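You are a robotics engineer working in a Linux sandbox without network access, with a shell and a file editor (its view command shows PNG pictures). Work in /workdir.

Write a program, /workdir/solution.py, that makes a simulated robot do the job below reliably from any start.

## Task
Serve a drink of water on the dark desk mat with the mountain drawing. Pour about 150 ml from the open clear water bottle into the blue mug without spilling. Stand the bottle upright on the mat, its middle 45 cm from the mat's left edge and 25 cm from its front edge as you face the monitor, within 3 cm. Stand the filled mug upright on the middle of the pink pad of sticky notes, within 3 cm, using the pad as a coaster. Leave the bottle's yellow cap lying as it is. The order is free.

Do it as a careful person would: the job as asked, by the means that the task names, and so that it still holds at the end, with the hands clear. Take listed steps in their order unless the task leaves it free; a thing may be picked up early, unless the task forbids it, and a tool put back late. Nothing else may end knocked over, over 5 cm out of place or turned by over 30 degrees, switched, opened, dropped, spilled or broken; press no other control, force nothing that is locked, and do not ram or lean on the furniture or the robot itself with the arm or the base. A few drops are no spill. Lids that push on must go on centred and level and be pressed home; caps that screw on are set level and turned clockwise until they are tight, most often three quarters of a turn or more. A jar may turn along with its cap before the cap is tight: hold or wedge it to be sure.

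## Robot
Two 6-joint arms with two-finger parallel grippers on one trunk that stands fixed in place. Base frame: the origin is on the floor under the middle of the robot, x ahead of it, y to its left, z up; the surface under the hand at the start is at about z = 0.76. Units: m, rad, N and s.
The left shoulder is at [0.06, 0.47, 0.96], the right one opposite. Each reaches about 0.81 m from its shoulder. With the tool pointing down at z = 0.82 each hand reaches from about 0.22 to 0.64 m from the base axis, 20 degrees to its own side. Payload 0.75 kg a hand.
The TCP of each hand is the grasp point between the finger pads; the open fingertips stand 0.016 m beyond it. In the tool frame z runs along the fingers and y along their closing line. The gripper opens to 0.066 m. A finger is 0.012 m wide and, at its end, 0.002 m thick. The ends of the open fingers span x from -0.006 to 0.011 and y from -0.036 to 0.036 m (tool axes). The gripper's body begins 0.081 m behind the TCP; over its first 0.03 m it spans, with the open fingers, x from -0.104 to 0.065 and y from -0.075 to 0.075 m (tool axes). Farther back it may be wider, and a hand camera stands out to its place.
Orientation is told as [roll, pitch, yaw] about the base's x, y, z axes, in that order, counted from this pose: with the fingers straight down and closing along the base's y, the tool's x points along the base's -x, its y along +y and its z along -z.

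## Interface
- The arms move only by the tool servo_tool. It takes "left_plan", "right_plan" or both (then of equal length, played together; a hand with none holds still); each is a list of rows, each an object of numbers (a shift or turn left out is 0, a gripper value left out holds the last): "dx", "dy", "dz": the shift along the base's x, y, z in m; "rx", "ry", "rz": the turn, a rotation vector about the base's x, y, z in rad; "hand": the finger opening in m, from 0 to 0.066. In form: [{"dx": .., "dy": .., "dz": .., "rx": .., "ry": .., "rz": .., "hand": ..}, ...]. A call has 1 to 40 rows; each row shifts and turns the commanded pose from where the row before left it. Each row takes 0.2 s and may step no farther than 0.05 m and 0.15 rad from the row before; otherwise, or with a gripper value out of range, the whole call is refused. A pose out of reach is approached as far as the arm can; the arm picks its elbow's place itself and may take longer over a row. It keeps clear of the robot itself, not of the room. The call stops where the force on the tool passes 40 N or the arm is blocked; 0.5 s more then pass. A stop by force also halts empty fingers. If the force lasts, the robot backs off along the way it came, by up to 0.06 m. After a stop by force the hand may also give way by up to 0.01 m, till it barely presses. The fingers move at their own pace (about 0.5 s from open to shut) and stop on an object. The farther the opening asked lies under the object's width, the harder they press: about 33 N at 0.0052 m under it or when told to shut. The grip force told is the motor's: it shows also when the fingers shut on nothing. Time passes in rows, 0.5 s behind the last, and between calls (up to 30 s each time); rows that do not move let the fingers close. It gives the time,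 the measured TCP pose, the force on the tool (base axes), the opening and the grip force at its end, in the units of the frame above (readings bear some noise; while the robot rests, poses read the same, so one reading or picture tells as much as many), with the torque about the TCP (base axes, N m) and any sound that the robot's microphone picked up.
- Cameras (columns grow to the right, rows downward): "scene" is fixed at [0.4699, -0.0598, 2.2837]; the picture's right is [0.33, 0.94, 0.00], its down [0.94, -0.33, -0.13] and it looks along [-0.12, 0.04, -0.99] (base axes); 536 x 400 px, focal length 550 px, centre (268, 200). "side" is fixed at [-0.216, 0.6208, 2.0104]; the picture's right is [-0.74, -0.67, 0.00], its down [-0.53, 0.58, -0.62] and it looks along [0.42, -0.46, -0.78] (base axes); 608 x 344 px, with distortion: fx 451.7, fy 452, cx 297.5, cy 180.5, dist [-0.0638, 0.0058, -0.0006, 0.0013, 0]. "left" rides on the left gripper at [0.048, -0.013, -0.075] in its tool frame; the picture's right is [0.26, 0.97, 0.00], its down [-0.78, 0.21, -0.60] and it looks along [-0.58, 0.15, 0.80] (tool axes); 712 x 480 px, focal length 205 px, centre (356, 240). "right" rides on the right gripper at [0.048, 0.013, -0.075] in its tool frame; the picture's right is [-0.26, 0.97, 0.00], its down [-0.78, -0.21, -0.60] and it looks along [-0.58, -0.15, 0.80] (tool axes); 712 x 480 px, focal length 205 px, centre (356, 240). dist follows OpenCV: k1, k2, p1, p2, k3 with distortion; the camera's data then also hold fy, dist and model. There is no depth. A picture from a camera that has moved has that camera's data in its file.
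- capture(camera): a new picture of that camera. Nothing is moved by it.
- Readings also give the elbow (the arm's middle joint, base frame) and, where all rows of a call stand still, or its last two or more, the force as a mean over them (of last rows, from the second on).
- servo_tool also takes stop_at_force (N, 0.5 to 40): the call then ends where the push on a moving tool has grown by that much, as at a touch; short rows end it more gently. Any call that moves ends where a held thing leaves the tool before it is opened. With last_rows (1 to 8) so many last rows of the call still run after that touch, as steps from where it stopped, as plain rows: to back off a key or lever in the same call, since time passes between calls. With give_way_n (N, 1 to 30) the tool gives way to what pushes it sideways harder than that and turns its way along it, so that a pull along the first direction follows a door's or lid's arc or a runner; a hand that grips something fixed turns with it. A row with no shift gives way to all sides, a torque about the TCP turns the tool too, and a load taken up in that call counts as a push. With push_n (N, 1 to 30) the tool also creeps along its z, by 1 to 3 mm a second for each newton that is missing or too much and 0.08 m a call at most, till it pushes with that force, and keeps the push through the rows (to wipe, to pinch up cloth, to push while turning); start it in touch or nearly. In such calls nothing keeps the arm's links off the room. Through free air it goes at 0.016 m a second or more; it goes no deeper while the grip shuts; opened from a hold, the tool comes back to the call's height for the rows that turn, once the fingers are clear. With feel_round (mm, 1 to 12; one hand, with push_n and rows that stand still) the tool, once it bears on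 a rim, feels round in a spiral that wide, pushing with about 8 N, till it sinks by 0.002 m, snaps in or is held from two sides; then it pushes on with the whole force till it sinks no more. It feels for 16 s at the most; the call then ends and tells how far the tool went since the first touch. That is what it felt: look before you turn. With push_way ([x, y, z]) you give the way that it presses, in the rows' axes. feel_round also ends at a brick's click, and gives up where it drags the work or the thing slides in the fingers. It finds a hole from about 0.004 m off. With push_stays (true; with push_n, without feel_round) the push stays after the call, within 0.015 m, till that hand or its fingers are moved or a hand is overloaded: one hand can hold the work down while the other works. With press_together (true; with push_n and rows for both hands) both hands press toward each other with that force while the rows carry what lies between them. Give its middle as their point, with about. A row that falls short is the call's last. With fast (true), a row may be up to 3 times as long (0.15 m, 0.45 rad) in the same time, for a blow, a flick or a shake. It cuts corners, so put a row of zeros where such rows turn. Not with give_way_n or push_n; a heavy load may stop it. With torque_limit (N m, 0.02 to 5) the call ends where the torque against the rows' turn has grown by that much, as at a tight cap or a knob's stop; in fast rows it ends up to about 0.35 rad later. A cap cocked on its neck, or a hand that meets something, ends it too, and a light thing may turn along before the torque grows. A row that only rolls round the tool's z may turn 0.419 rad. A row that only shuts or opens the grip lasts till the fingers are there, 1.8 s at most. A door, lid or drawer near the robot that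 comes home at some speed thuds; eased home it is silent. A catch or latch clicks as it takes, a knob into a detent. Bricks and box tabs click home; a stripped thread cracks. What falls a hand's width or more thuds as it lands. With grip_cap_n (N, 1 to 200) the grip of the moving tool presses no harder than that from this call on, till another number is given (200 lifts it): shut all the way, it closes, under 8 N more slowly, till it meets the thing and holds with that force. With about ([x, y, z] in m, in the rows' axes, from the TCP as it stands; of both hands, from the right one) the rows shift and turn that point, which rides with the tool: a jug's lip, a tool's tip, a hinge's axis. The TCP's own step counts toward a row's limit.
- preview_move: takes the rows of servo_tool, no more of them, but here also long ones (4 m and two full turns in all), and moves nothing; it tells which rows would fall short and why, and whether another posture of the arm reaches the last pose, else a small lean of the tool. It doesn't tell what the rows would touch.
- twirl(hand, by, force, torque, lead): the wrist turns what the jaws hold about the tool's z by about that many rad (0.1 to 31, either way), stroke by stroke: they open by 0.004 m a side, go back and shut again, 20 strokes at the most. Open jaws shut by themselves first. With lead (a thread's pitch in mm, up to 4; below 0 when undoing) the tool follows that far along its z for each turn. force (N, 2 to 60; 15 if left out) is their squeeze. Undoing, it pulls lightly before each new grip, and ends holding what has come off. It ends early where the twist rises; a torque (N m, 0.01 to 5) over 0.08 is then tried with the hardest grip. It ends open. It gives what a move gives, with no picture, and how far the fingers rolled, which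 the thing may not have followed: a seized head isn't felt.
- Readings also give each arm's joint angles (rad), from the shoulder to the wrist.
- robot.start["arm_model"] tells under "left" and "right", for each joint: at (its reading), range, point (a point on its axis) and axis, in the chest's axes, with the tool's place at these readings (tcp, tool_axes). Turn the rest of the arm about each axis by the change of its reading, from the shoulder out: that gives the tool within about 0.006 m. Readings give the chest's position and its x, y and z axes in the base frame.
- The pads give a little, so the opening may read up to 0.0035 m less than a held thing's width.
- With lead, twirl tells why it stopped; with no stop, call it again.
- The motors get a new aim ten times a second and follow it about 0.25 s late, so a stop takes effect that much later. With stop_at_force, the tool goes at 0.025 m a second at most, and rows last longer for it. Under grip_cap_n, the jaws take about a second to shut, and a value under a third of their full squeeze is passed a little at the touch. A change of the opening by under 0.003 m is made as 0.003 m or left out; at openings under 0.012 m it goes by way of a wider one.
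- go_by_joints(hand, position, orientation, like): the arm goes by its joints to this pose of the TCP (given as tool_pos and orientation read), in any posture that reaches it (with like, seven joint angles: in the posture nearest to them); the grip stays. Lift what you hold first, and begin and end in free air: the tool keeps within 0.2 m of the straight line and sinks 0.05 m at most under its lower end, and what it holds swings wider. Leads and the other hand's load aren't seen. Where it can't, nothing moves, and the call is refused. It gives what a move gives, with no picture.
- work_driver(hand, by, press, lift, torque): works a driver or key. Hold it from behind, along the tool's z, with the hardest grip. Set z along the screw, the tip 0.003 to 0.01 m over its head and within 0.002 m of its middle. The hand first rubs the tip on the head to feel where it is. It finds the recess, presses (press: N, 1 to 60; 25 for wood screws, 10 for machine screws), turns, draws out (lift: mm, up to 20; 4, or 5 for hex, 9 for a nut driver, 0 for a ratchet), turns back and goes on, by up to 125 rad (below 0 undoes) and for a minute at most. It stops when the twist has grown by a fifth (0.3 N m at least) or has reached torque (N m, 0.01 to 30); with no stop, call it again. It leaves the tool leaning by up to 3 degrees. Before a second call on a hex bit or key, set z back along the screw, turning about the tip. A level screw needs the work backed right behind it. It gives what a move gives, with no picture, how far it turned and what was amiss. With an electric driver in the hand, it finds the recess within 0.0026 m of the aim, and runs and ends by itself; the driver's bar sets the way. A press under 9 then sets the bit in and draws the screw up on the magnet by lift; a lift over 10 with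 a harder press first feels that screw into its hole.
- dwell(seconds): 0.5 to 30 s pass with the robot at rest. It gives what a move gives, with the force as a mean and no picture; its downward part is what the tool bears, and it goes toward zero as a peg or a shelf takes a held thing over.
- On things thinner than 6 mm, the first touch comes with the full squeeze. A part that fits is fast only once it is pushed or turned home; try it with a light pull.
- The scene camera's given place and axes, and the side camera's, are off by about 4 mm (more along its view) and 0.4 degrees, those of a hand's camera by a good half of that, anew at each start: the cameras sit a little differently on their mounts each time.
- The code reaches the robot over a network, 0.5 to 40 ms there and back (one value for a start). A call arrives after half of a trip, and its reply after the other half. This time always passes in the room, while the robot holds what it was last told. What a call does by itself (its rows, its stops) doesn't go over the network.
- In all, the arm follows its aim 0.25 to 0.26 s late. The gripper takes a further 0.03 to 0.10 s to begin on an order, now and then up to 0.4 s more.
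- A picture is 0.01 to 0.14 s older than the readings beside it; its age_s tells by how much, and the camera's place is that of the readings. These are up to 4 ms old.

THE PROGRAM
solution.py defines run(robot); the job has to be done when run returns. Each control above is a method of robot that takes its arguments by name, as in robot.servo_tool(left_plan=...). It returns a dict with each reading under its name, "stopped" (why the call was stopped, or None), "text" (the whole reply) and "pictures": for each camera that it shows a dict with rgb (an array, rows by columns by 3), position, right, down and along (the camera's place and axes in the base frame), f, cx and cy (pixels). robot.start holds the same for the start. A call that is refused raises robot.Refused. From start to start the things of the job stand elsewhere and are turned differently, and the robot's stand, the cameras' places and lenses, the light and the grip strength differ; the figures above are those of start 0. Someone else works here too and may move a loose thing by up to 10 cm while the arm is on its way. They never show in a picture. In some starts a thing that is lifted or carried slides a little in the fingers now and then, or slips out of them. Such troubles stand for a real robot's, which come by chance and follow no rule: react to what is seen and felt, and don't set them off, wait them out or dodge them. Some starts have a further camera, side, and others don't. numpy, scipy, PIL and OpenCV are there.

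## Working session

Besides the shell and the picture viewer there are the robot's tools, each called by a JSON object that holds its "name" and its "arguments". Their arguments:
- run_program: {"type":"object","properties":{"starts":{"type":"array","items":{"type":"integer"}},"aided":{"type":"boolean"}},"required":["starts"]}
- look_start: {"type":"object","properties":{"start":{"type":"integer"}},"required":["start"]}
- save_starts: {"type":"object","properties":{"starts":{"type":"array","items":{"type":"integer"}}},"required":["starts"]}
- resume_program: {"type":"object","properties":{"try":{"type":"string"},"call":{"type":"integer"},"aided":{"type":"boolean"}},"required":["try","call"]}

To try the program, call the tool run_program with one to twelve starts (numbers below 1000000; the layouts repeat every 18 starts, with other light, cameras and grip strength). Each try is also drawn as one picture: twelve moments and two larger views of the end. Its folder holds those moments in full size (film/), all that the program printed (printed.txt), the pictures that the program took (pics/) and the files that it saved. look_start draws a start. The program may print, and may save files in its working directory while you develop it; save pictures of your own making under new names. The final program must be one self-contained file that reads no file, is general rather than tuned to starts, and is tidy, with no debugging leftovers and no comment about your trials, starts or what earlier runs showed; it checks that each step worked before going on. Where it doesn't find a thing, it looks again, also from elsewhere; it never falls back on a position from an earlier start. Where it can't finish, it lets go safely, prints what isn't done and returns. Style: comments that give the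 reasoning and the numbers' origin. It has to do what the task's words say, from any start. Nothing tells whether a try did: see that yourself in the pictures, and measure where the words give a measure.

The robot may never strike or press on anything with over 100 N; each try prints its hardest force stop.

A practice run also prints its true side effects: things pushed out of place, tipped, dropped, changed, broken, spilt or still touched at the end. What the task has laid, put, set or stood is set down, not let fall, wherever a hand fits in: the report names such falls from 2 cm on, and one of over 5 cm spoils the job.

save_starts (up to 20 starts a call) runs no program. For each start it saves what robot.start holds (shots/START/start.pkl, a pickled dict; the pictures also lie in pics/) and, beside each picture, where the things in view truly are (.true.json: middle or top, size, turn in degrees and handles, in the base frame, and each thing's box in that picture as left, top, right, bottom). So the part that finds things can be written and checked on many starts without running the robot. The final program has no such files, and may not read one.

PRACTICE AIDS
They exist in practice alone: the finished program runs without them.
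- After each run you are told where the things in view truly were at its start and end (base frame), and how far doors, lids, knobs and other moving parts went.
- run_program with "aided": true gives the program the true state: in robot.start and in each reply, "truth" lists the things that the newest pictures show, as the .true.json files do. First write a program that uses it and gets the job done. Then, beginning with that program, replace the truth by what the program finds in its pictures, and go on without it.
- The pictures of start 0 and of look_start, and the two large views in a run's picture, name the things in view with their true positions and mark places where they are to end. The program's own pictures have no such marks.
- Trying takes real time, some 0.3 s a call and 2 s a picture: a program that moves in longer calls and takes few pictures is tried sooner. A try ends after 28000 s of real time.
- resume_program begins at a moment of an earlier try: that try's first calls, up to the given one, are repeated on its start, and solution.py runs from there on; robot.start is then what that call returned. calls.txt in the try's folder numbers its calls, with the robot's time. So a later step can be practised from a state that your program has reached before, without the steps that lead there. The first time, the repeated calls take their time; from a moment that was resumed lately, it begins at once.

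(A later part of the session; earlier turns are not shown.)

```bash
cd /workdir && sed -n 330,620p src/p3_job.py; cat dev/trace.py; cat dev/ed.py; cat build.sh
```

```text
        if quality > 0.25 and thing[1] @ axis < np.cos(deg(7)):
            arm.grip = Grip.seen(name, thing, arm.pose)
        elif quality > 0.25 and np.linalg.norm(label_shift) > 0.004:
            arm.grip = Grip.seen(name, (foot + label_shift, axis), arm.pose)

    # Getting about ---------------------------------------------------------------------------
    def route(self, arm, goal):
        """A way round the things and the other arm. A load stays level, at its height."""
        other = self.left if arm is self.right else self.right
        others = arm_balls(other.hand, other.joints + other.offsets, other.width)
        ends = np.array([arm.stance, goal])
        straight = bearing(ends[:, :3] - SHOULDER[arm.hand])
        ends[:, 3] = straight + wrap(ends[:, 3] - straight)
        spread = (0.04, 0.04, 0.05, 0.15, 0.1, 0) if arm.grip is None else (0.05, 0.05, 0, 0.2, 0, 0)
        room_at = lambda stances: self.desk.room(arm.hand, arm.wrist, stances, arm.width, arm.grip, others=others)
        return plan_route(room_at, ends[0], ends[1], spread)

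    def travel(self, arm, goal):
        """Go there. A long way has a halt 15 cm before its end, to look at what lies ahead."""
        pace = BRISK if arm.grip is None else STEADY
        for halting in (True, False):
            way = self.route(arm, goal)
            if way is None:
                raise Setback(f"there is no way for the {arm.hand} hand")
            to_go = np.linalg.norm(way[:, :3] - goal[:3], axis=1)
            if not halting or to_go[0] < 0.22:
                return arm.move(way[1:], pace)
            arm.move(way[1:np.argmax(to_go < 0.15)], pace)
            self.keep_track()
            if arm.grip is None and arm.wrist == BENT_DOWN:
                arm.look(self.mat)

    def withdraw(self, arm):
        """Take the empty fingers straight off what they were at: back from the bottle, else up."""
        stance = arm.stance
        if arm.wrist == BENT_UP and level_distance(stance[:3], self.desk.bottle) < 0.06:
            arm.set_opening(WIDE_OPEN)
            arm.move(shifted(stance, -0.07 * heading(stance[3])), GENTLE)
        elif arm.wrist == BENT_DOWN and stance[2] < MAT_Z + 0.15:
            arm.set_opening(max(arm.width, MUG_OPENING))
            arm.move(np.r_[stance[:2], MAT_Z + 0.17, stance[3:]], STEADY)

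    def park(self, arm):
        rest = REST[arm.hand, arm.wrist]
        if np.linalg.norm(arm.pose[0] - rest[:3]) > 0.04:
            self.withdraw(arm)
            way = self.route(arm, rest)
            if way is None:  # straight up first; at the resting height nothing stands in the way
                arm.move(np.r_[arm.stance[:2], rest[2], arm.stance[3:]], GENTLE)
            arm.move(rest if way is None else way[1:], BRISK)

    def take_posture(self, arm, wrist):
        if arm.wrist != wrist:
            self.park(arm)
            arm.change_posture(wrist)

    def clear_hands(self):
        """Stand a load on the nearest free place, and bring both hands to rest."""
        for arm in (self.right, self.left):
            if arm.grip is not None:
                self.put_aside(arm)
            self.park(arm)

    # Picking up and setting down -------------------------------------------------------------
    def lift(self, arm):
        """Lift the load clear and hold it upright."""
        foot, azimuth = arm.load[0] + CARRY_HEIGHT * UP, arm.stance[3]
        arm.move(shifted(arm.stance, CARRY_HEIGHT * UP), GENTLE)
        self.check_load(arm)
        arm.move(arm.grip.stance(foot, azimuth), GENTLE)

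    def set_down(self, arm, foot, azimuth):
        """Stand the load on this foot, from just above it, and take the hand off it."""
        name = arm.grip.name
        arm.settle(arm.grip.stance(foot + 0.009 * UP, azimuth), GENTLE)
        setattr(self.desk, name, foot)
        arm.lower_and_release(foot[2])
        self.withdraw(arm)

    def setting_azimuth(self, arm, foot):
        """An azimuth at which the load can be stood here and the hand taken off, or None."""
        if arm.grip.name == "bottle":
            return plan_bottle_azimuth(self.desk, foot, arm.grip)
        azimuths, _, room = mug_room(self.desk, arm.hand, arm.grip, foot)
        twist = wrap(azimuths - arm.stance[3])
        best = best_of(np.minimum(room, handle_room(self.desk, foot, self.desk.handle + twist)), 0.004 * np.abs(twist))
        return best and azimuths[best[0]]

    def put_aside(self, arm):
        self.keep_track()
        self.check_load(arm)
        name, here = arm.grip.name, arm.load[0]
        spots = self.desk.free_spots(("mug", "handle") if name == "mug" else ("bottle",))
        spots = list(spots[np.argsort(level_distance(spots, here))])
        for foot in [self.desk.goal] * (name == "bottle") + spots:
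            azimuth = self.setting_azimuth(arm, foot)
            way = None if azimuth is None else self.route(arm, arm.grip.stance(foot + CARRY_HEIGHT * UP, azimuth))
            if way is not None:
                arm.move(way[1:], STEADY)
                return self.set_down(arm, foot, azimuth)
        self.set_down(arm, self.desk.footing(here), arm.stance[3])

    def carry_mug(self, plan):
        desk, arm = self.desk, self.arms[plan.hand]
        start, to_pad = desk.mug, level_distance(plan.target, desk.pad) < PLACED
        over = lambda height: plan.grip.stance(desk.mug + height * UP, plan.taking)
        self.take_posture(arm, BENT_DOWN)
        arm.set_opening(MUG_OPENING)
        self.travel(arm, over(0.09))
        for height in (0.035, 0.0):  # at 35 mm the fingertips are level with the rim
            self.confirm_mug(arm.look(self.mat), start)
            arm.settle(over(height), STEADY)
        arm.take("mug", (desk.mug, UP))
        self.lift(arm)

        self.keep_track()
        foot = pad_target(desk, plan.handle) if to_pad else plan.target
        self.travel(arm, arm.grip.stance(foot + CARRY_HEIGHT * UP, plan.setting))
        desk.handle = plan.handle
        self.keep_track()
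        self.check_load(arm)
        if to_pad and level_distance(foot, desk.pad) > MOVED:
            raise Setback("the pad is not where it was")
        self.set_down(arm, foot, plan.setting)
        self.mug_carried = True

    def take_bottle(self):
        desk, arm = self.desk, self.right
        start, azimuth = desk.bottle, plan_bottle_azimuth(desk, desk.bottle)
        if azimuth is None:
            raise Setback("there is no room to take the bottle")
        self.take_posture(arm, BENT_UP)
        arm.set_opening(WIDE_OPEN)
        short = lambda back: bottle_approach(BOTTLE_GRIP, desk.bottle, azimuth, back)
        self.travel(arm, short(0.14))
        self.keep_track()
        if level_distance(desk.bottle, start) > MOVED:
            raise Setback("the bottle has been moved")
        # From the side, the mat's waves are too easily mistaken for each other. So here it is
        # the bottle that tells where the hand is.
        for spread, backs in ((0.012, [0.075]), (0.005, [0.06, 0.045]), (0.003, [0.034, 0.024, 0.012, 0.0])):
            pos, axes = arm.pose
            arm.correct((pos + start - self.sight_bottle(spread), axes), arm.joints)
            for back in backs:  # each step makes up for the one before, and no joint turns back
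                arm.move(short(back), STEADY if back > 0.07 else GENTLE)
        # The jaws have 1 mm to spare, so a fingertip may have rolled the bottle on a little.
        for _ in range(3):
            desk.bottle = self.sight_bottle(0.005)
            if (short(0.0)[:3] - arm.pose[0]) @ heading(azimuth) < 0.004:
                break
            arm.move(short(0.0), GENTLE)
        arm.take("bottle", (desk.bottle, UP))
        self.lift(arm)

    def stand_bottle(self):
        desk, arm = self.desk, self.right
        self.keep_track()
        azimuth = self.setting_azimuth(arm, desk.goal)
        if azimuth is None:
            raise Setback("the bottle's place is not free")
        self.travel(arm, arm.grip.stance(desk.goal + CARRY_HEIGHT * UP, azimuth))
        self.check_load(arm)
        self.set_down(arm, desk.goal, azimuth)

    # Pouring ---------------------------------------------------------------------------------
    def watch(self):
        """Look into the mug with the left hand. Corrects where the mug and the bottle's mouth
        are, and returns the millilitres, or None while no water line shows."""
        view, arm = self.left.view(), self.right
        foot, quality = fit_rim(view, self.desk.mug)
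        if quality < 0.25:
            raise Setback("the mug is not where it was")
        self.desk.mug, (bottle, axis) = foot, arm.load
        if axis[2] < np.cos(deg(50)):
            (seen, _), quality = fit_ring(view, (bottle, axis))
            if quality > 0.2:  # half of the correction each time averages the noise out
                arm.grip = Grip.seen("bottle", ((bottle + seen) / 2, axis), arm.pose)
        return water_in_mug(view, foot)

    def pour(self, azimuth):
        """Tilt in small steps until the drink is in the mug, and bring the bottle upright.
        Each degree lets out up to 20 ml, over several seconds, so the tilt is only raised
        while the flow is less than would bring the rest in 4 s."""
        arm, tilt, levels = self.right, 0.0, []

        def tilt_to(new, pace=STEADY):
            nonlocal tilt
            tilts, tilt = np.linspace(tilt, new, 2 + int(abs(new - tilt) / deg(4)))[1:], new
            arm.move(pouring_stance(arm.grip, self.desk.mug, azimuth, tilts), pace)

        try:
            tilt_to(FIRST_TILT)
            self.watch()
            tilt_to(self.dry_tilt)
            while tilt < LAST_TILT:
                ml, now = self.watch(), arm.reply["t"]
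                if ml is not None:
                    levels.append((now, ml))
                    (then, before), self.poured = levels[-3:][0], ml
                    rate = (ml - before) / (now - then) if now > then else 15.0
                    # The next look is 0.8 s away; stop at the one that is nearer to the mark.
                    if ml + 0.4 * max(rate, 0) >= DRINK_ML:
                        break
                    step = deg(0.7) * (rate < np.clip((DRINK_ML - ml) / 4, 4, 15))
                elif levels:  # the line has been lost: wait for it, but never tilt on blindly
                    step = 0.0
                    if now > levels[-1][0] + 3:
                        break
                elif tilt < deg(92):
                    step = deg(1.5) if tilt < deg(76) else deg(1)
                else:  # a level bottle has given all but 150 ml, seen or not
                    raise Setback("no water shows in the mug")
                tilt_to(tilt + step)
            self.dry_tilt = max(tilt - deg(4), FIRST_TILT)
            tilt_to(tilt - deg(14), BRISK)
        finally:
            if arm.grip is not None:
                tilt_to(0.0)

    def serve(self, azimuth, watching):
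        desk, start = self.desk, self.desk.mug
        self.left.set_opening(WIDE_OPEN)
        self.travel(self.left, watching)
        self.confirm_mug(self.left.look(self.mat), start)
        self.take_bottle()
        self.keep_track()
        self.confirm_mug(self.left.look(self.mat), start)
        self.travel(self.right, pouring_stance(self.right.grip, desk.mug, azimuth, np.zeros(())))
        for _ in range(3):
            self.check_load(self.right)
            self.pour(azimuth)
            self.poured = self.watch() or self.poured
            print(f"The mug holds {self.poured:.0f} ml.")
            if self.poured >= ENOUGH_ML:
                break
        self.stand_bottle()

    # The order of things ---------------------------------------------------------------------
    def undone(self):
        """What is left to do, by the last survey."""
        desk = self.desk or Desk(None, None)
        placed = lambda foot, aim: foot is not None and aim is not None and level_distance(foot, aim) < PLACED
        return [what for what, done in (("pour the drink", self.poured >= ENOUGH_ML),
                                        ("stand the bottle on its place", placed(desk.bottle, desk.goal)),
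                                        ("stand the mug on the pad", placed(desk.mug, desk.pad))) if not done]

    def next_step(self):
        desk = self.desk
        if self.poured < ENOUGH_ML:
            # Once the mug has been carried to a place for pouring, any fair plan there will do.
            pour = plan_pour(desk)
            carry = None if pour and self.mug_carried else plan_before_pour(desk)
            if pour and carry is None:
                return self.serve(*pour[:2])
        elif level_distance(desk.bottle, desk.goal) > PLACED and plan_bottle_azimuth(desk, desk.goal) is not None:
            self.take_bottle()
            return self.stand_bottle()
        else:
            carry = plan_mug_to_pad(desk)
        if carry is None:
            raise Setback("there is no room for the next step")
        self.carry_mug(carry)

    def run(self):
        for rounds_left in reversed(range(ROUNDS)):
            try:
                if self.desk is None:
                    self.map_desk()
                self.clear_hands()
                self.survey()
                if not self.undone():
                    return print("Done: the drink is served.")
                if rounds_left > 1:  # the last rounds only clear the hands
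                    self.next_step()
            except (Setback, self.robot.Refused) as setback:
                print(f"Setback: {setback}.")
        print("Not done:", "; ".join(self.undone()) or "the final check")


def run(robot):
    Job(robot).run()


# ======== development wrapper (not part of the final file) ========
import time as _time, pickle as _pickle, traceback as _tb, builtins as _b
np.set_printoptions(precision=1, suppress=True, linewidth=220)
_OUT = None; _LOG = []; _S = dict(t=0.0, n=0, cpu=0.0)
def _w(*a):
    _OUT.write(f"[{_S['n']:3d} {_S['t']:6.1f}] " + ' '.join(str(x) for x in a) + '\n'); _OUT.flush()
def print(*a):
    _b.print(f"[{_S['n']}]", *a); _w('PRINT', *a)
def _mm(v): return np.round(np.asarray(v, float) * 1000, 1)
def _dg(v): return np.round(np.degrees(v), 1)
class _Robot:
    def __init__(s, r): s.r = r; s.start = r.start; s.Refused = r.Refused; s.truth = None
    def __getattr__(s, name):
        def call(**kw):
            t0 = _time.time(); r = getattr(s.r, name)(**kw); _S['n'] += 1
            _S['wall_' + name] = _S.get('wall_' + name, 0) + _time.time() - t0
            if 't' in r: _S['t'] = r['t']
            if r.get('truth'): s.truth = r['truth']
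            if name == 'capture':
                _S['pic'] = (_S['n'], kw['camera'], r['pictures'][kw['camera']])
                tr = {t['name']: (_mm(t['centre']).tolist(), t.get('tilt')) for t in r.get('truth') or [] if t['name'] in ('mug', 'water bottle', 'sticky notes') and 'centre' in t}
                if tr: _w('  truth', tr)
            else:
                extra = [l for l in r['text'].split('\n') if not l.startswith(('left', 'right', 'chest', 't:', 'stops so'))]
                if extra or r['stopped']: _w('  TEXT', extra, r['stopped'])
                _LOG.append(dict(kind=name, n=_S['n'], kw=kw, r={k: v for k, v in r.items() if k not in ('pictures', 'truth', 'text')}))
            return r
        return call
def _wrap(owner, name, show, before=False):
    f = owner[name] if isinstance(owner, dict) else getattr(owner, name)
    def g(*a, **k):
        if before: _w(name, show(a, None))
        t0 = _time.process_time(); r = f(*a, **k); dt = _time.process_time() - t0
        if not before:
            try: _w(' ', name, show(a, r), f'({dt:.1f}s)' if dt > 0.25 else '')
            except Exception as e: _w(' ', name, 'show failed', repr(e))
        return r
    if isinstance(owner, dict): owner[name] = g
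    else: setattr(owner, name, g)
def _keep(kind, view, **kw):
    _LOG.append(dict(kind=kind, n=_S['pic'][0], cam=_S['pic'][1], pos=view.pos, axes=view.axes, **kw)); return ''
def _err(a, r):
    arm = a[0]; pos, axes = pose_of(np.atleast_2d(a[1])[-1]); p, R = arm.pose
    return f"{arm.hand} to {_mm(pos)} err(tool) {_mm(axes.T @ (p - pos))} rot {_dg(axes.T @ turn_between(axes, R))} w {arm.width:.4f} F {arm.reply[arm.hand + '_contact_force']} sl {_mm(arm.slack).round()}"
_G = globals()
_wrap(Arm, 'move', _err)
_wrap(Arm, 'correct', lambda a, r: f"{a[0].hand} offs {_dg(a[0].offsets)} q {_dg(a[0].joints)}")
_wrap(Arm, 'find_camera', lambda a, r: f"{a[0].hand} {_mm(a[0].camera.pos)}")
_wrap(Arm, 'take', lambda a, r: f"{a[0].hand} width {a[0].width} foot(tool) {_mm(a[0].grip.foot)}")
_wrap(Arm, 'set_opening', lambda a, r: f"{a[0].hand} width {a[0].width} at {_mm(a[0].pose[0])}")
_wrap(Arm, 'follow', lambda a, r: _LOG.append(dict(kind='follow', n=_S['n'], hand=a[0].hand, want=joints_of(a[0].hand, a[0].wrist, a[1], a[2]) - a[0].offsets, got=a[0].joints, slack=a[0].slack.copy(), outcome=r)) or (f"load {_mm(a[0].load[0])} tilt {_dg(np.arccos(a[0].load[1][2]))}" if a[0].grip else ''))
_wrap(MatMap, 'locate', lambda a, r: f"span {a[2]} " + ('FAILED' if r is None else f"{_mm(r.pos - a[1].pos)} {_dg(turn_between(a[1].axes, r.axes))}"))
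_wrap(_G, 'find_mat', lambda a, r: r and f"{_mm(r[0])} {_dg(r[1])} {_mm(r[2])}")
for _n in ('find_pad', 'find_cap', 'find_bottle', 'find_mug'):
    _wrap(_G, _n, lambda a, r: f"{_mm(r[0])} q {r[1]:.2f}")
_wrap(_G, 'fit_rim', lambda a, r: f"{_mm(r[0])} q {r[1]:.2f}" + _keep('rim', a[0], start=a[1], fit=r))
_wrap(_G, 'find_handle', lambda a, r: _dg(r))
for _n in ('fit_label', 'fit_ring', 'fit_held_mug'):
    _wrap(_G, _n, lambda a, r, _n=_n: f"foot {_mm(r[0][0])} d {_mm(r[0][0] - a[1][0])} dtilt {_dg(np.cross(a[1][1], r[0][1]))} q {r[1]:.2f}" + _keep(_n, a[0], start=a[1], fit=r))
_wrap(_G, 'water_in_mug', lambda a, r: f"{r}" + _keep('water', a[0], start=a[1], fit=r))
_wrap(_G, 'plan_route', lambda a, r: 'NONE' if r is None else f"room {_mm(a[0](r)[[0, -1]])} min {_mm(a[0](r).min())} len {_mm(np.linalg.norm(np.diff(r[:, :3], axis=0), axis=1).sum())}")
_wrap(Job, 'carry_mug', lambda a, r: f"{a[1].hand} pitch {_dg(a[1].grip.stance(np.zeros(3), 0.)[4])} side {np.sign(a[1].grip.foot[1])} az {_dg(a[1].taking)}->{_dg(a[1].setting)} to {_mm(a[1].target)} merit {_mm(a[1].merit)}", True)
_wrap(Job, 'serve', lambda a, r: f"az {_dg(a[1])} watch {_mm(a[2][:3])} {_dg(a[2][3:])}", True)
for _n in ('survey', 'take_bottle', 'stand_bottle', 'pour', 'put_aside', 'lift', 'set_down', 'park', 'keep_track', 'travel'):
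    _wrap(Job, _n, lambda a, r: '-----', True)
def run(robot):
    global _OUT
    _OUT = open('out.txt', 'w'); t0 = _time.time(); r = _Robot(robot); job = None
    try:
        job = Job(r); job.run()
        d = job.desk; _b.print('bottle-goal', _mm(d.bottle - d.goal), 'mug-pad', _mm(d.mug - d.pad))
    except Exception:
        _w(_tb.format_exc()); raise
    finally:
        _w('wall', _time.time() - t0, 'cpu', _time.process_time(), {k: round(v) for k, v in _S.items() if k.startswith('wall')})
        _pickle.dump(_LOG, open('log.pkl', 'wb'))
def sub(path, old, new):
    path='/workdir/'+path; s=open(path).read(); assert s.count(old)==1,(path,old[:60],s.count(old)); open(path,'w').write(s.replace(old,new))
J='src/p3_job.py'; P='src/p2_plan.py'; V='src/p1_vision.py'; T='dev/trace.py'
#!/bin/sh
# build.sh [clean]
cd /workdir
cat src/p1_vision.py src/p2_plan.py src/p3_job.py > dev/lib.py
if [ "$1" = clean ]; then cp dev/lib.py solution.py; else cat dev/lib.py dev/trace.py > solution.py; fi
python -c "import ast,sys; ast.parse(open('solution.py').read())" && wc -l solution.py
```

```bash
cd /workdir && cp -r src /tmp/src_v7 && cat dev/common.py dev/h1.py dev/h3.py dev/h4.py dev/mock.py dev/show.sh; ls runs
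```

```text
import pickle, json, glob, numpy as np, cv2
from scipy.spatial.transform import Rotation as Rot
def load(st): return pickle.load(open(f'/workdir/shots/{st}/start.pkl','rb'))
def truth(st):
    T={}
    for f in glob.glob(f'/workdir/shots/{st}/pics/*.true.json'):
        for t in json.load(open(f))['things']:
            if 'centre' in t: T[t['name']]=t
    return T
def pic(path):
    p=json.load(open(path.replace('.png','.json'))); p={k:(np.array(v) if isinstance(v,list) else v) for k,v in p.items()}
    p['rgb']=np.ascontiguousarray(cv2.imread(path)[:,:,::-1]); return p
def sheet(ims,cols,out,rgb=True):
    ims=list(ims)
    while len(ims)%cols: ims.append(np.zeros_like(ims[0]))
    im=np.vstack([np.hstack(ims[i:i+cols]) for i in range(0,len(ims),cols)])
    cv2.imwrite(out,im[:,:,::-1] if rgb and im.ndim==3 else im)
def runlog(run):
    """log entries, and pictures by call number"""
    d=sorted(glob.glob(f'/workdir/runs/{run}*' if not run.endswith('/') else f'/workdir/runs/{run[:-1]}'))[0]; L=pickle.load(open(d+'/log.pkl','rb'))
    ns=[int(l.split()[0]) for l in open(d+'/calls.txt') if 'capture' in l]
    fs=sorted(f for f in glob.glob(d+'/pics/*.png') if not f.split('/')[-1].startswith('000'))
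    assert len(ns)==len(fs),(len(ns),len(fs))
    return d,L,dict(zip(ns,fs))
from common import *
from lib import *
import sys,re,ast
np.set_printoptions(precision=1,suppress=True,linewidth=200)
def truths(d):
    T={}
    for l in open(d+'/out.txt'):
        m=re.match(r'\[ *(\d+) +[\d.]+\] +truth (.*)',l)
        if m: T[int(m[1])]=ast.literal_eval(m[2])
    return T
def draw(v,pts_list,box=None,k=1,gamma=.7):
    im=(255*(v.rgb/255.)**gamma).astype(np.uint8); box=box or (0,0,im.shape[1],im.shape[0]); im=cv2.resize(im[box[1]:box[3],box[0]:box[2]],None,fx=k,fy=k,interpolation=cv2.INTER_CUBIC)
    for pts,c in pts_list:
        for u in v.project(pts).reshape(-1,2): cv2.circle(im,tuple(np.round((u+0.5-box[:2])*k-0.5).astype(int)),1,c,-1)
    return im
def mugpts(v,m):
    a=np.linspace(0,2*np.pi,70); dist=np.linalg.norm(np.cross(v.pos-m[0],m[1])); fl=np.arccos(min(MUG_R/dist,.99))
    return np.vstack([on_thing(v,m,a,MUG_R,MUG_H),on_thing(v,m,np.linspace(-fl,fl,20),MUG_R,0.0),on_thing(v,m,[[-fl],[fl]],MUG_R,np.linspace(0,MUG_H,20))])
def runs(pat): return [d.split('/')[-1] for d in sorted(glob.glob('/workdir/runs/'+pat+'*'))]
if __name__=='__main__':
    ims=[]
    for run in runs('00[67]'):
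        d,L,P=runlog(run+'/'); T=truths(d)
        es=[e for e in L if e['kind']=='fit_held_mug']
        for i,e in enumerate(es):
            v=View(pic(P[e['n']])).placed(e['pos'],e['axes']); (f,u),q=e['fit']
            print(run,e['n'],e['cam'],'prior tilt %.1f fit tilt %.1f true'%(np.degrees(np.arccos(e['start'][1][2])),np.degrees(np.arccos(u[2]))),T[e['n']]['mug'][1],'dz %.1f'%((f+u*.0475)[2]*1000-T[e['n']]['mug'][0][2]),'q %.2f'%q)
            if i==0:
                im=draw(v,[(mugpts(v,e['start']),(0,255,0)),(mugpts(v,(f,u)),(255,0,0))],(100,0,612,400)); cv2.putText(im,run,(5,390),0,.6,(255,255,0),1); ims.append(im)
    sheet(ims,3,'/workdir/v/a.png')
from h1 import *
import time
ims=[]
def botpts(v,b):
    fl=flank_angle(v,b,BOTTLE_R)
    return np.vstack([on_thing(v,b,np.linspace(-fl,fl,20),BOTTLE_R,np.array([[LABEL_LOW],[LABEL_TOP]])),on_thing(v,b,[[-fl],[fl]],BOTTLE_R,np.linspace(0.01,0.13,20)),on_thing(v,b,np.linspace(0,6.28,16),RING_R,RING_Z)])
for run in runs(sys.argv[1]):
    d,L,P=runlog(run+'/'); T=truths(d); seen=set(); out=[]
    for e in [e for e in L if e['kind']=='fit_label']:
        if e['n'] in seen or len(seen)>6: continue
        seen.add(e['n']); v=View(pic(P[e['n']])).placed(e['pos'],e['axes']); t=time.time(); (f,u),q=fit_bottle(v,e['start'],0.012 if len(seen)==1 else 0.005)
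        rq=fit_ring(v,(f,u),0.0001)[1]; tr=T.get(e['n'],{}).get('water bottle',([0,0,0],-1))
        out.append(f"{e['n']}:({np.degrees(u[0]):.1f},{np.degrees(u[1]):.1f})t{tr[1]} q{q:.2f}/{rq:.2f}")
        if len(seen) in (1,3,5): im=draw(v,[(botpts(v,(f,u)),(255,0,0))],(200,0,500,480)); cv2.putText(im,run[4:]+f" {e['n']}",(5,470),0,.8,(255,255,0),2); ims.append(cv2.resize(im,None,fx=.7,fy=.7,interpolation=cv2.INTER_AREA))
    print(run[4:],' '.join(out),f'{time.time()-t:.1f}s')
sheet(ims,9,'/workdir/v/a.png')
from h1 import *
from c1 import cam_of
for run in runs(sys.argv[1]):
    d,L,P=runlog(run+'/'); T=truths(d); seen=set(); out=[]; cp=cam_of(d)
    for e in L:
        if e['kind']=='servo_tool' and 'right_plan' in e['kw']: last=e['r']
        if e['kind']!='fit_label' or e['n'] in seen or len(seen)>7: continue
        seen.add(e['n']); v0=View(pic(P[e['n']])); v=v0.placed(e['pos'],e['axes']); (f,u),q=fit_bottle(v,e['start'],0.012 if len(seen)==1 else 0.005)
        R=Rot.from_euler('xyz',last['right_orientation']).as_matrix()@TOOL_DOWN; A=e['axes']@(R.T@v0.axes).T; p=e['pos']-A@cp
        c=A.T@(f+.09*u-p)*1000; a=np.degrees(A.T@u)
        out.append(f"{'H' if last['right_gripper_width']<.064 else ''}z{c[2]:.0f}:y{c[1]:+.1f}/r{a[1]:+.1f}/p{a[2]:.0f}")
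    print(run[4:],cp*1000,' '.join(out))
"""Logic test: ideal arms, vision stubbed by the truth."""
from common import *
import lib as L, sys, time, io, contextlib
from lib import *
np.set_printoptions(precision=3,suppress=True,linewidth=200)
class FakeView:
    def __init__(s,p): s.pos=np.array(p['position']); s.axes=np.eye(3)
    axes=np.eye(3)
    def placed(s,*a): return s
    def moved(s,*a): return s
class FakeMap:
    def __init__(s,*a): pass
    def locate(s,v,span): return None
class World:
    class Refused(Exception): pass
    def __init__(s,st,rng=None,move=None,slip=None):
        T=truth(st); T.setdefault('desk mat',dict(centre=[0.411,0.045,0])); f=lambda n:np.r_[T[n]['centre'][:2],MAT_Z]; mid=f('desk mat')
        s.d=Desk(mid,mid+[0.051,-0.001,0],f('sticky notes'),mid+[-0.061,-0.226,0],f('water bottle'),f('mug')-[0,0.018,0],np.pi/2)
        S=load(st); s.pose={h:[np.array(S[h+'_tool_pos']),Rot.from_euler('xyz',S[h+'_orientation']).as_matrix()@TOOL_DOWN] for h in SHOULDER}
        s.wrist={h:1 for h in SHOULDER}; s.w={h:.066 for h in SHOULDER}; s.held={h:None for h in SHOULDER}; s.t=0; s.ml=0; s.fill=rng.uniform(260,480) if rng else 355
        s.axis=dict(mug=UP,bottle=UP); s.calls=0; s.pics=0; s.min=(1,''); s.jm=1; s.move=move; s.rng=rng; s.slip=slip; s.steps=[]
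        s.cmd=dict(s.pose); s.fr={h:SLACK*rng.uniform(.2,1.8,6) for h in SHOULDER}; s.start=s.reply(); s.start['pictures']={c:dict(position=[0,0,0]) for c in('left','right','scene')}
    def reply(s):
        r=dict(stopped=None,t=s.t)
        for h in SHOULDER:
            p,R=s.pose[h]; r[h+'_tool_pos']=p.tolist(); r[h+'_orientation']=Rot.from_matrix(R@TOOL_DOWN.T).as_euler('xyz').tolist(); r[h+'_gripper_width']=s.w[h]; r[h+'_joint angles']=[0,0,0,0,0,s.wrist[h],0]
        return r
    def capture(s,camera): s.pics+=1; s.tick(.4); return dict(pictures={camera:dict(position=[0,0,0])})
    def go_by_joints(s,hand,position,orientation,like):
        s.pose[hand]=[np.array(position),Rot.from_euler('xyz',orientation).as_matrix()@TOOL_DOWN]; s.wrist[hand]=int(like[5]); s.cmd[hand]=s.pose[hand]; s.tick(3); return s.reply()
    def tick(s,dt):
        s.t+=dt; tilt=np.degrees(np.arccos(np.clip(s.axis['bottle'][2],-1,1)))
        keep=np.interp(tilt,[0,55,70,80,90,100],[600,520,450,355,150,10]); ex=s.fill-s.ml-keep
        if ex>0: s.ml+=min(ex,dt*0.06*ex**1.4)
    def nudge(s,name):
        for _ in range(200):
            a=s.rng.uniform(0,7); new=getattr(s.d,name)+heading(a)*s.rng.uniform(.04,.1); new[2]=MAT_Z
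            r=dict(mug=.04,bottle=.033,pad=.05)[name]; b=[np.r_[new+UP*z,r] for z in ((0.01,) if name=='pad' else (0.01,.05,.09) if name=='mug' else (.01,.1,.18))]
            if name=='mug': b.append(np.r_[s.d.handle_post(new+.05*UP,s.d.handle),.02])
            b=np.array(b); arms=np.vstack([arm_balls(h,joints_of(h,s.wrist[h],*s.pose[h]),.066) for h in SHOULDER])
            if s.d.gap(b,(name,'mat')+(('handle',) if name=='mug' else ()))>0.015 and np.all(np.abs(new-s.d.middle)[:2]<MAT_HALF-r) and gap_between(b,arms)>.02:
                setattr(s.d,name,new); print(f'   ## moved {name} to {new[:2]} at {s.t:.0f}'); return
    def servo_tool(s,**kw):
        (k,rows),=kw.items(); h=k[:-5]; s.calls+=1; assert 1<=len(rows)<=40
        for r in rows:
            d=np.array([r.get(k,0) for k in('dx','dy','dz')]); w=np.array([r.get(k,0) for k in('rx','ry','rz')]); assert np.linalg.norm(d)<=.05 and np.linalg.norm(w)<=.15
            s.cmd[h]=[s.cmd[h][0]+d,turn(w)@s.cmd[h][1]]; qc=joints_of(h,s.wrist[h],*s.cmd[h]); q=joints_of(h,s.wrist[h],*s.pose[h]); s.pose[h]=list(pose_from_joints(h,qc+np.clip(wrap(q-qc),-s.fr[h],s.fr[h]))); p,R=s.pose[h]
            if s.held[h]:
                g,hd=s.held[h]; f,a=g.thing((p,R)); fl=s.d.footing(f)[2] if g.name=='mug' else MAT_Z
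                if f[2]<fl: s.pose[h][0]=p+(fl-f[2])*UP; f[2]=fl
                setattr(s.d,g.name,f); s.axis[g.name]=a
                if g.name=='mug': s.d.handle=bearing(R@hd)
                if s.slip and s.slip[0]==g.name and f[2]>fl+.01 and a[2]>.99:
                    s.slip[1]-=1
                    if s.slip[1]<0: s.slip=None; s.held[h]=None; s.w[h]=0.; f[2]=fl; s.axis[g.name]=UP; print(f'   ## slipped {g.name}'); r=s.reply(); r['stopped']='left the tool'; return r
            if 'hand' in r:
                s.w[h]=r['hand']
                if r['hand']==0:
                    for n,wd,ok in(('mug',.004,abs(level_distance(p,s.d.mug)-.037)<.012),('bottle',.056,level_distance(p,s.d.bottle)<.01)):
                        if ok: s.held[h]=(Grip.seen(n,(getattr(s.d,n),UP),(p,R)),R.T@heading(s.d.handle)); s.w[h]=wd; s.steps.append(h[0]+n[0])
                else: s.held[h]=None
            q=joints_of(h,s.wrist[h],*s.pose[h]); s.jm=min(s.jm,joint_margin(q)) if s.t>12 else s.jm
            near=[n for n,rr in(('mug',.09),('bottle',.075)) if level_distance(p,getattr(s.d,n))<rr or (s.held[h] and s.held[h][0].name==n)]
            if s.axis['bottle'][2]<.99: near+=['bottle']
            o='left' if h=='right' else 'right'; b=arm_balls(h,q,s.w[h]); gap=min(s.d.gap(b,tuple(near)+(('handle',) if 'mug' in near else ())),gap_between(b,arm_balls(o,joints_of(o,s.wrist[o],*s.pose[o]),s.w[o])))
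            if s.held[h]: gap=min(gap,s.d.gap(placed_balls(s.held[h][0].balls,p,R),('mat','pad',s.held[h][0].name,'handle' if s.held[h][0].name=='mug' else '')))
            if s.t>12: s.min=min(s.min,(round(float(gap),3),f'{h}@{s.t:.0f}'))
            s.tick(.2)
            if s.move and not any(x and x[0].name==s.move[0] for x in s.held.values()) and level_distance(p,getattr(s.d,s.move[0]))<s.move[1] and s.t>12 and not (s.move[0]=='pad' and level_distance(s.d.mug,s.d.pad)<.06): s.nudge(s.move[0]); s.move=None
        s.tick(.5); return s.reply()
def install(w):
    L.View=FakeView; L.MatMap=FakeMap; L.find_mat=lambda v:(w.d.middle,0.,0.); L.mount_error=lambda v:np.zeros(3)
    def finder(n):
        def f(v,c,half,base=0):
            p=getattr(w.d,n)
            if n=='pad' and level_distance(w.d.mug,p)<.03: return c,0.
            return (np.r_[p[:2],MAT_Z+base],.9) if np.all(np.abs(p-c)[:2]<=half) else (c,0.)
        return f
    L.find_pad,L.find_cap,L.find_bottle,L.find_mug=map(finder,('pad','cap','bottle','mug'))
    L.fit_rim=lambda v,f,*a:(np.r_[w.d.mug[:2],f[2]],.8) if level_distance(f,w.d.mug)<.01 else (f,0.)
    L.find_handle=lambda v,f:w.d.handle
    L.fit_label=lambda v,b,*a:((w.d.bottle,w.axis['bottle']),.6) if np.linalg.norm(b[0]-w.d.bottle)<.02 else (b,0.)
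    L.fit_ring=L.fit_label; L.fit_held_mug=lambda v,m:((w.d.mug,w.axis['mug']),.3)
    L.water_in_mug=lambda v,f:w.ml if w.ml>30 else None
def one(st,quiet=False,**kw):
    w=World(st,**kw); install(w); t=time.time(); out=io.StringIO()
    with contextlib.redirect_stdout(out): L.run(w)
    ok='Done' in out.getvalue()
    if not quiet or not ok or w.min[0]<.005: print('    '+out.getvalue().replace('\n',' | ')[:400])
    print(st,'OK ' if ok else 'BAD',' '.join(w.steps),f'ml {w.ml:.0f} fill {w.fill:.0f} t {w.t:.0f} calls {w.calls} pics {w.pics} gap {w.min} jm {w.jm:.2f} cpu {time.time()-t:.0f}',flush=True)
    return ok
if __name__=='__main__':
    mode=sys.argv[1]; seed=int(sys.argv[2]); sts=list(map(int,sys.argv[3:])) or range(18)
    for st in sts:
        rng=np.random.default_rng(st+100*seed)
        if mode=='plain': one(st,True,rng=rng)
        elif mode=='slip': one(st,True,rng=rng,slip=[['mug','bottle'][rng.integers(2)],rng.integers(0,25)])
        else: one(st,True,rng=rng,move=(mode,rng.uniform(.12,.35)))
#!/bin/sh
# show.sh run from to : condensed log
grep -v -E "\]   follow +$|find_cap|-----$|set_opening" $1/out.txt | awk -v a=$2 -v b=$3 '{n=substr($0,2,3)+0; if(n>=a&&n<=b)print}' | sed -E "s/'water bottle'/B/; s/'mug'/M/; s/, 'sticky notes'.*//; s/ F \[[^]]*\]//; s/\.0([],])/\1/g; s/ +/ /g" | cut -c1-170
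002_start0
003_start5
004_start5
005_start0
006_start3
006_start8
007_start1
007_start10
007_start12
007_start16
007_start2
007_start4
007_start6
007_start9
```

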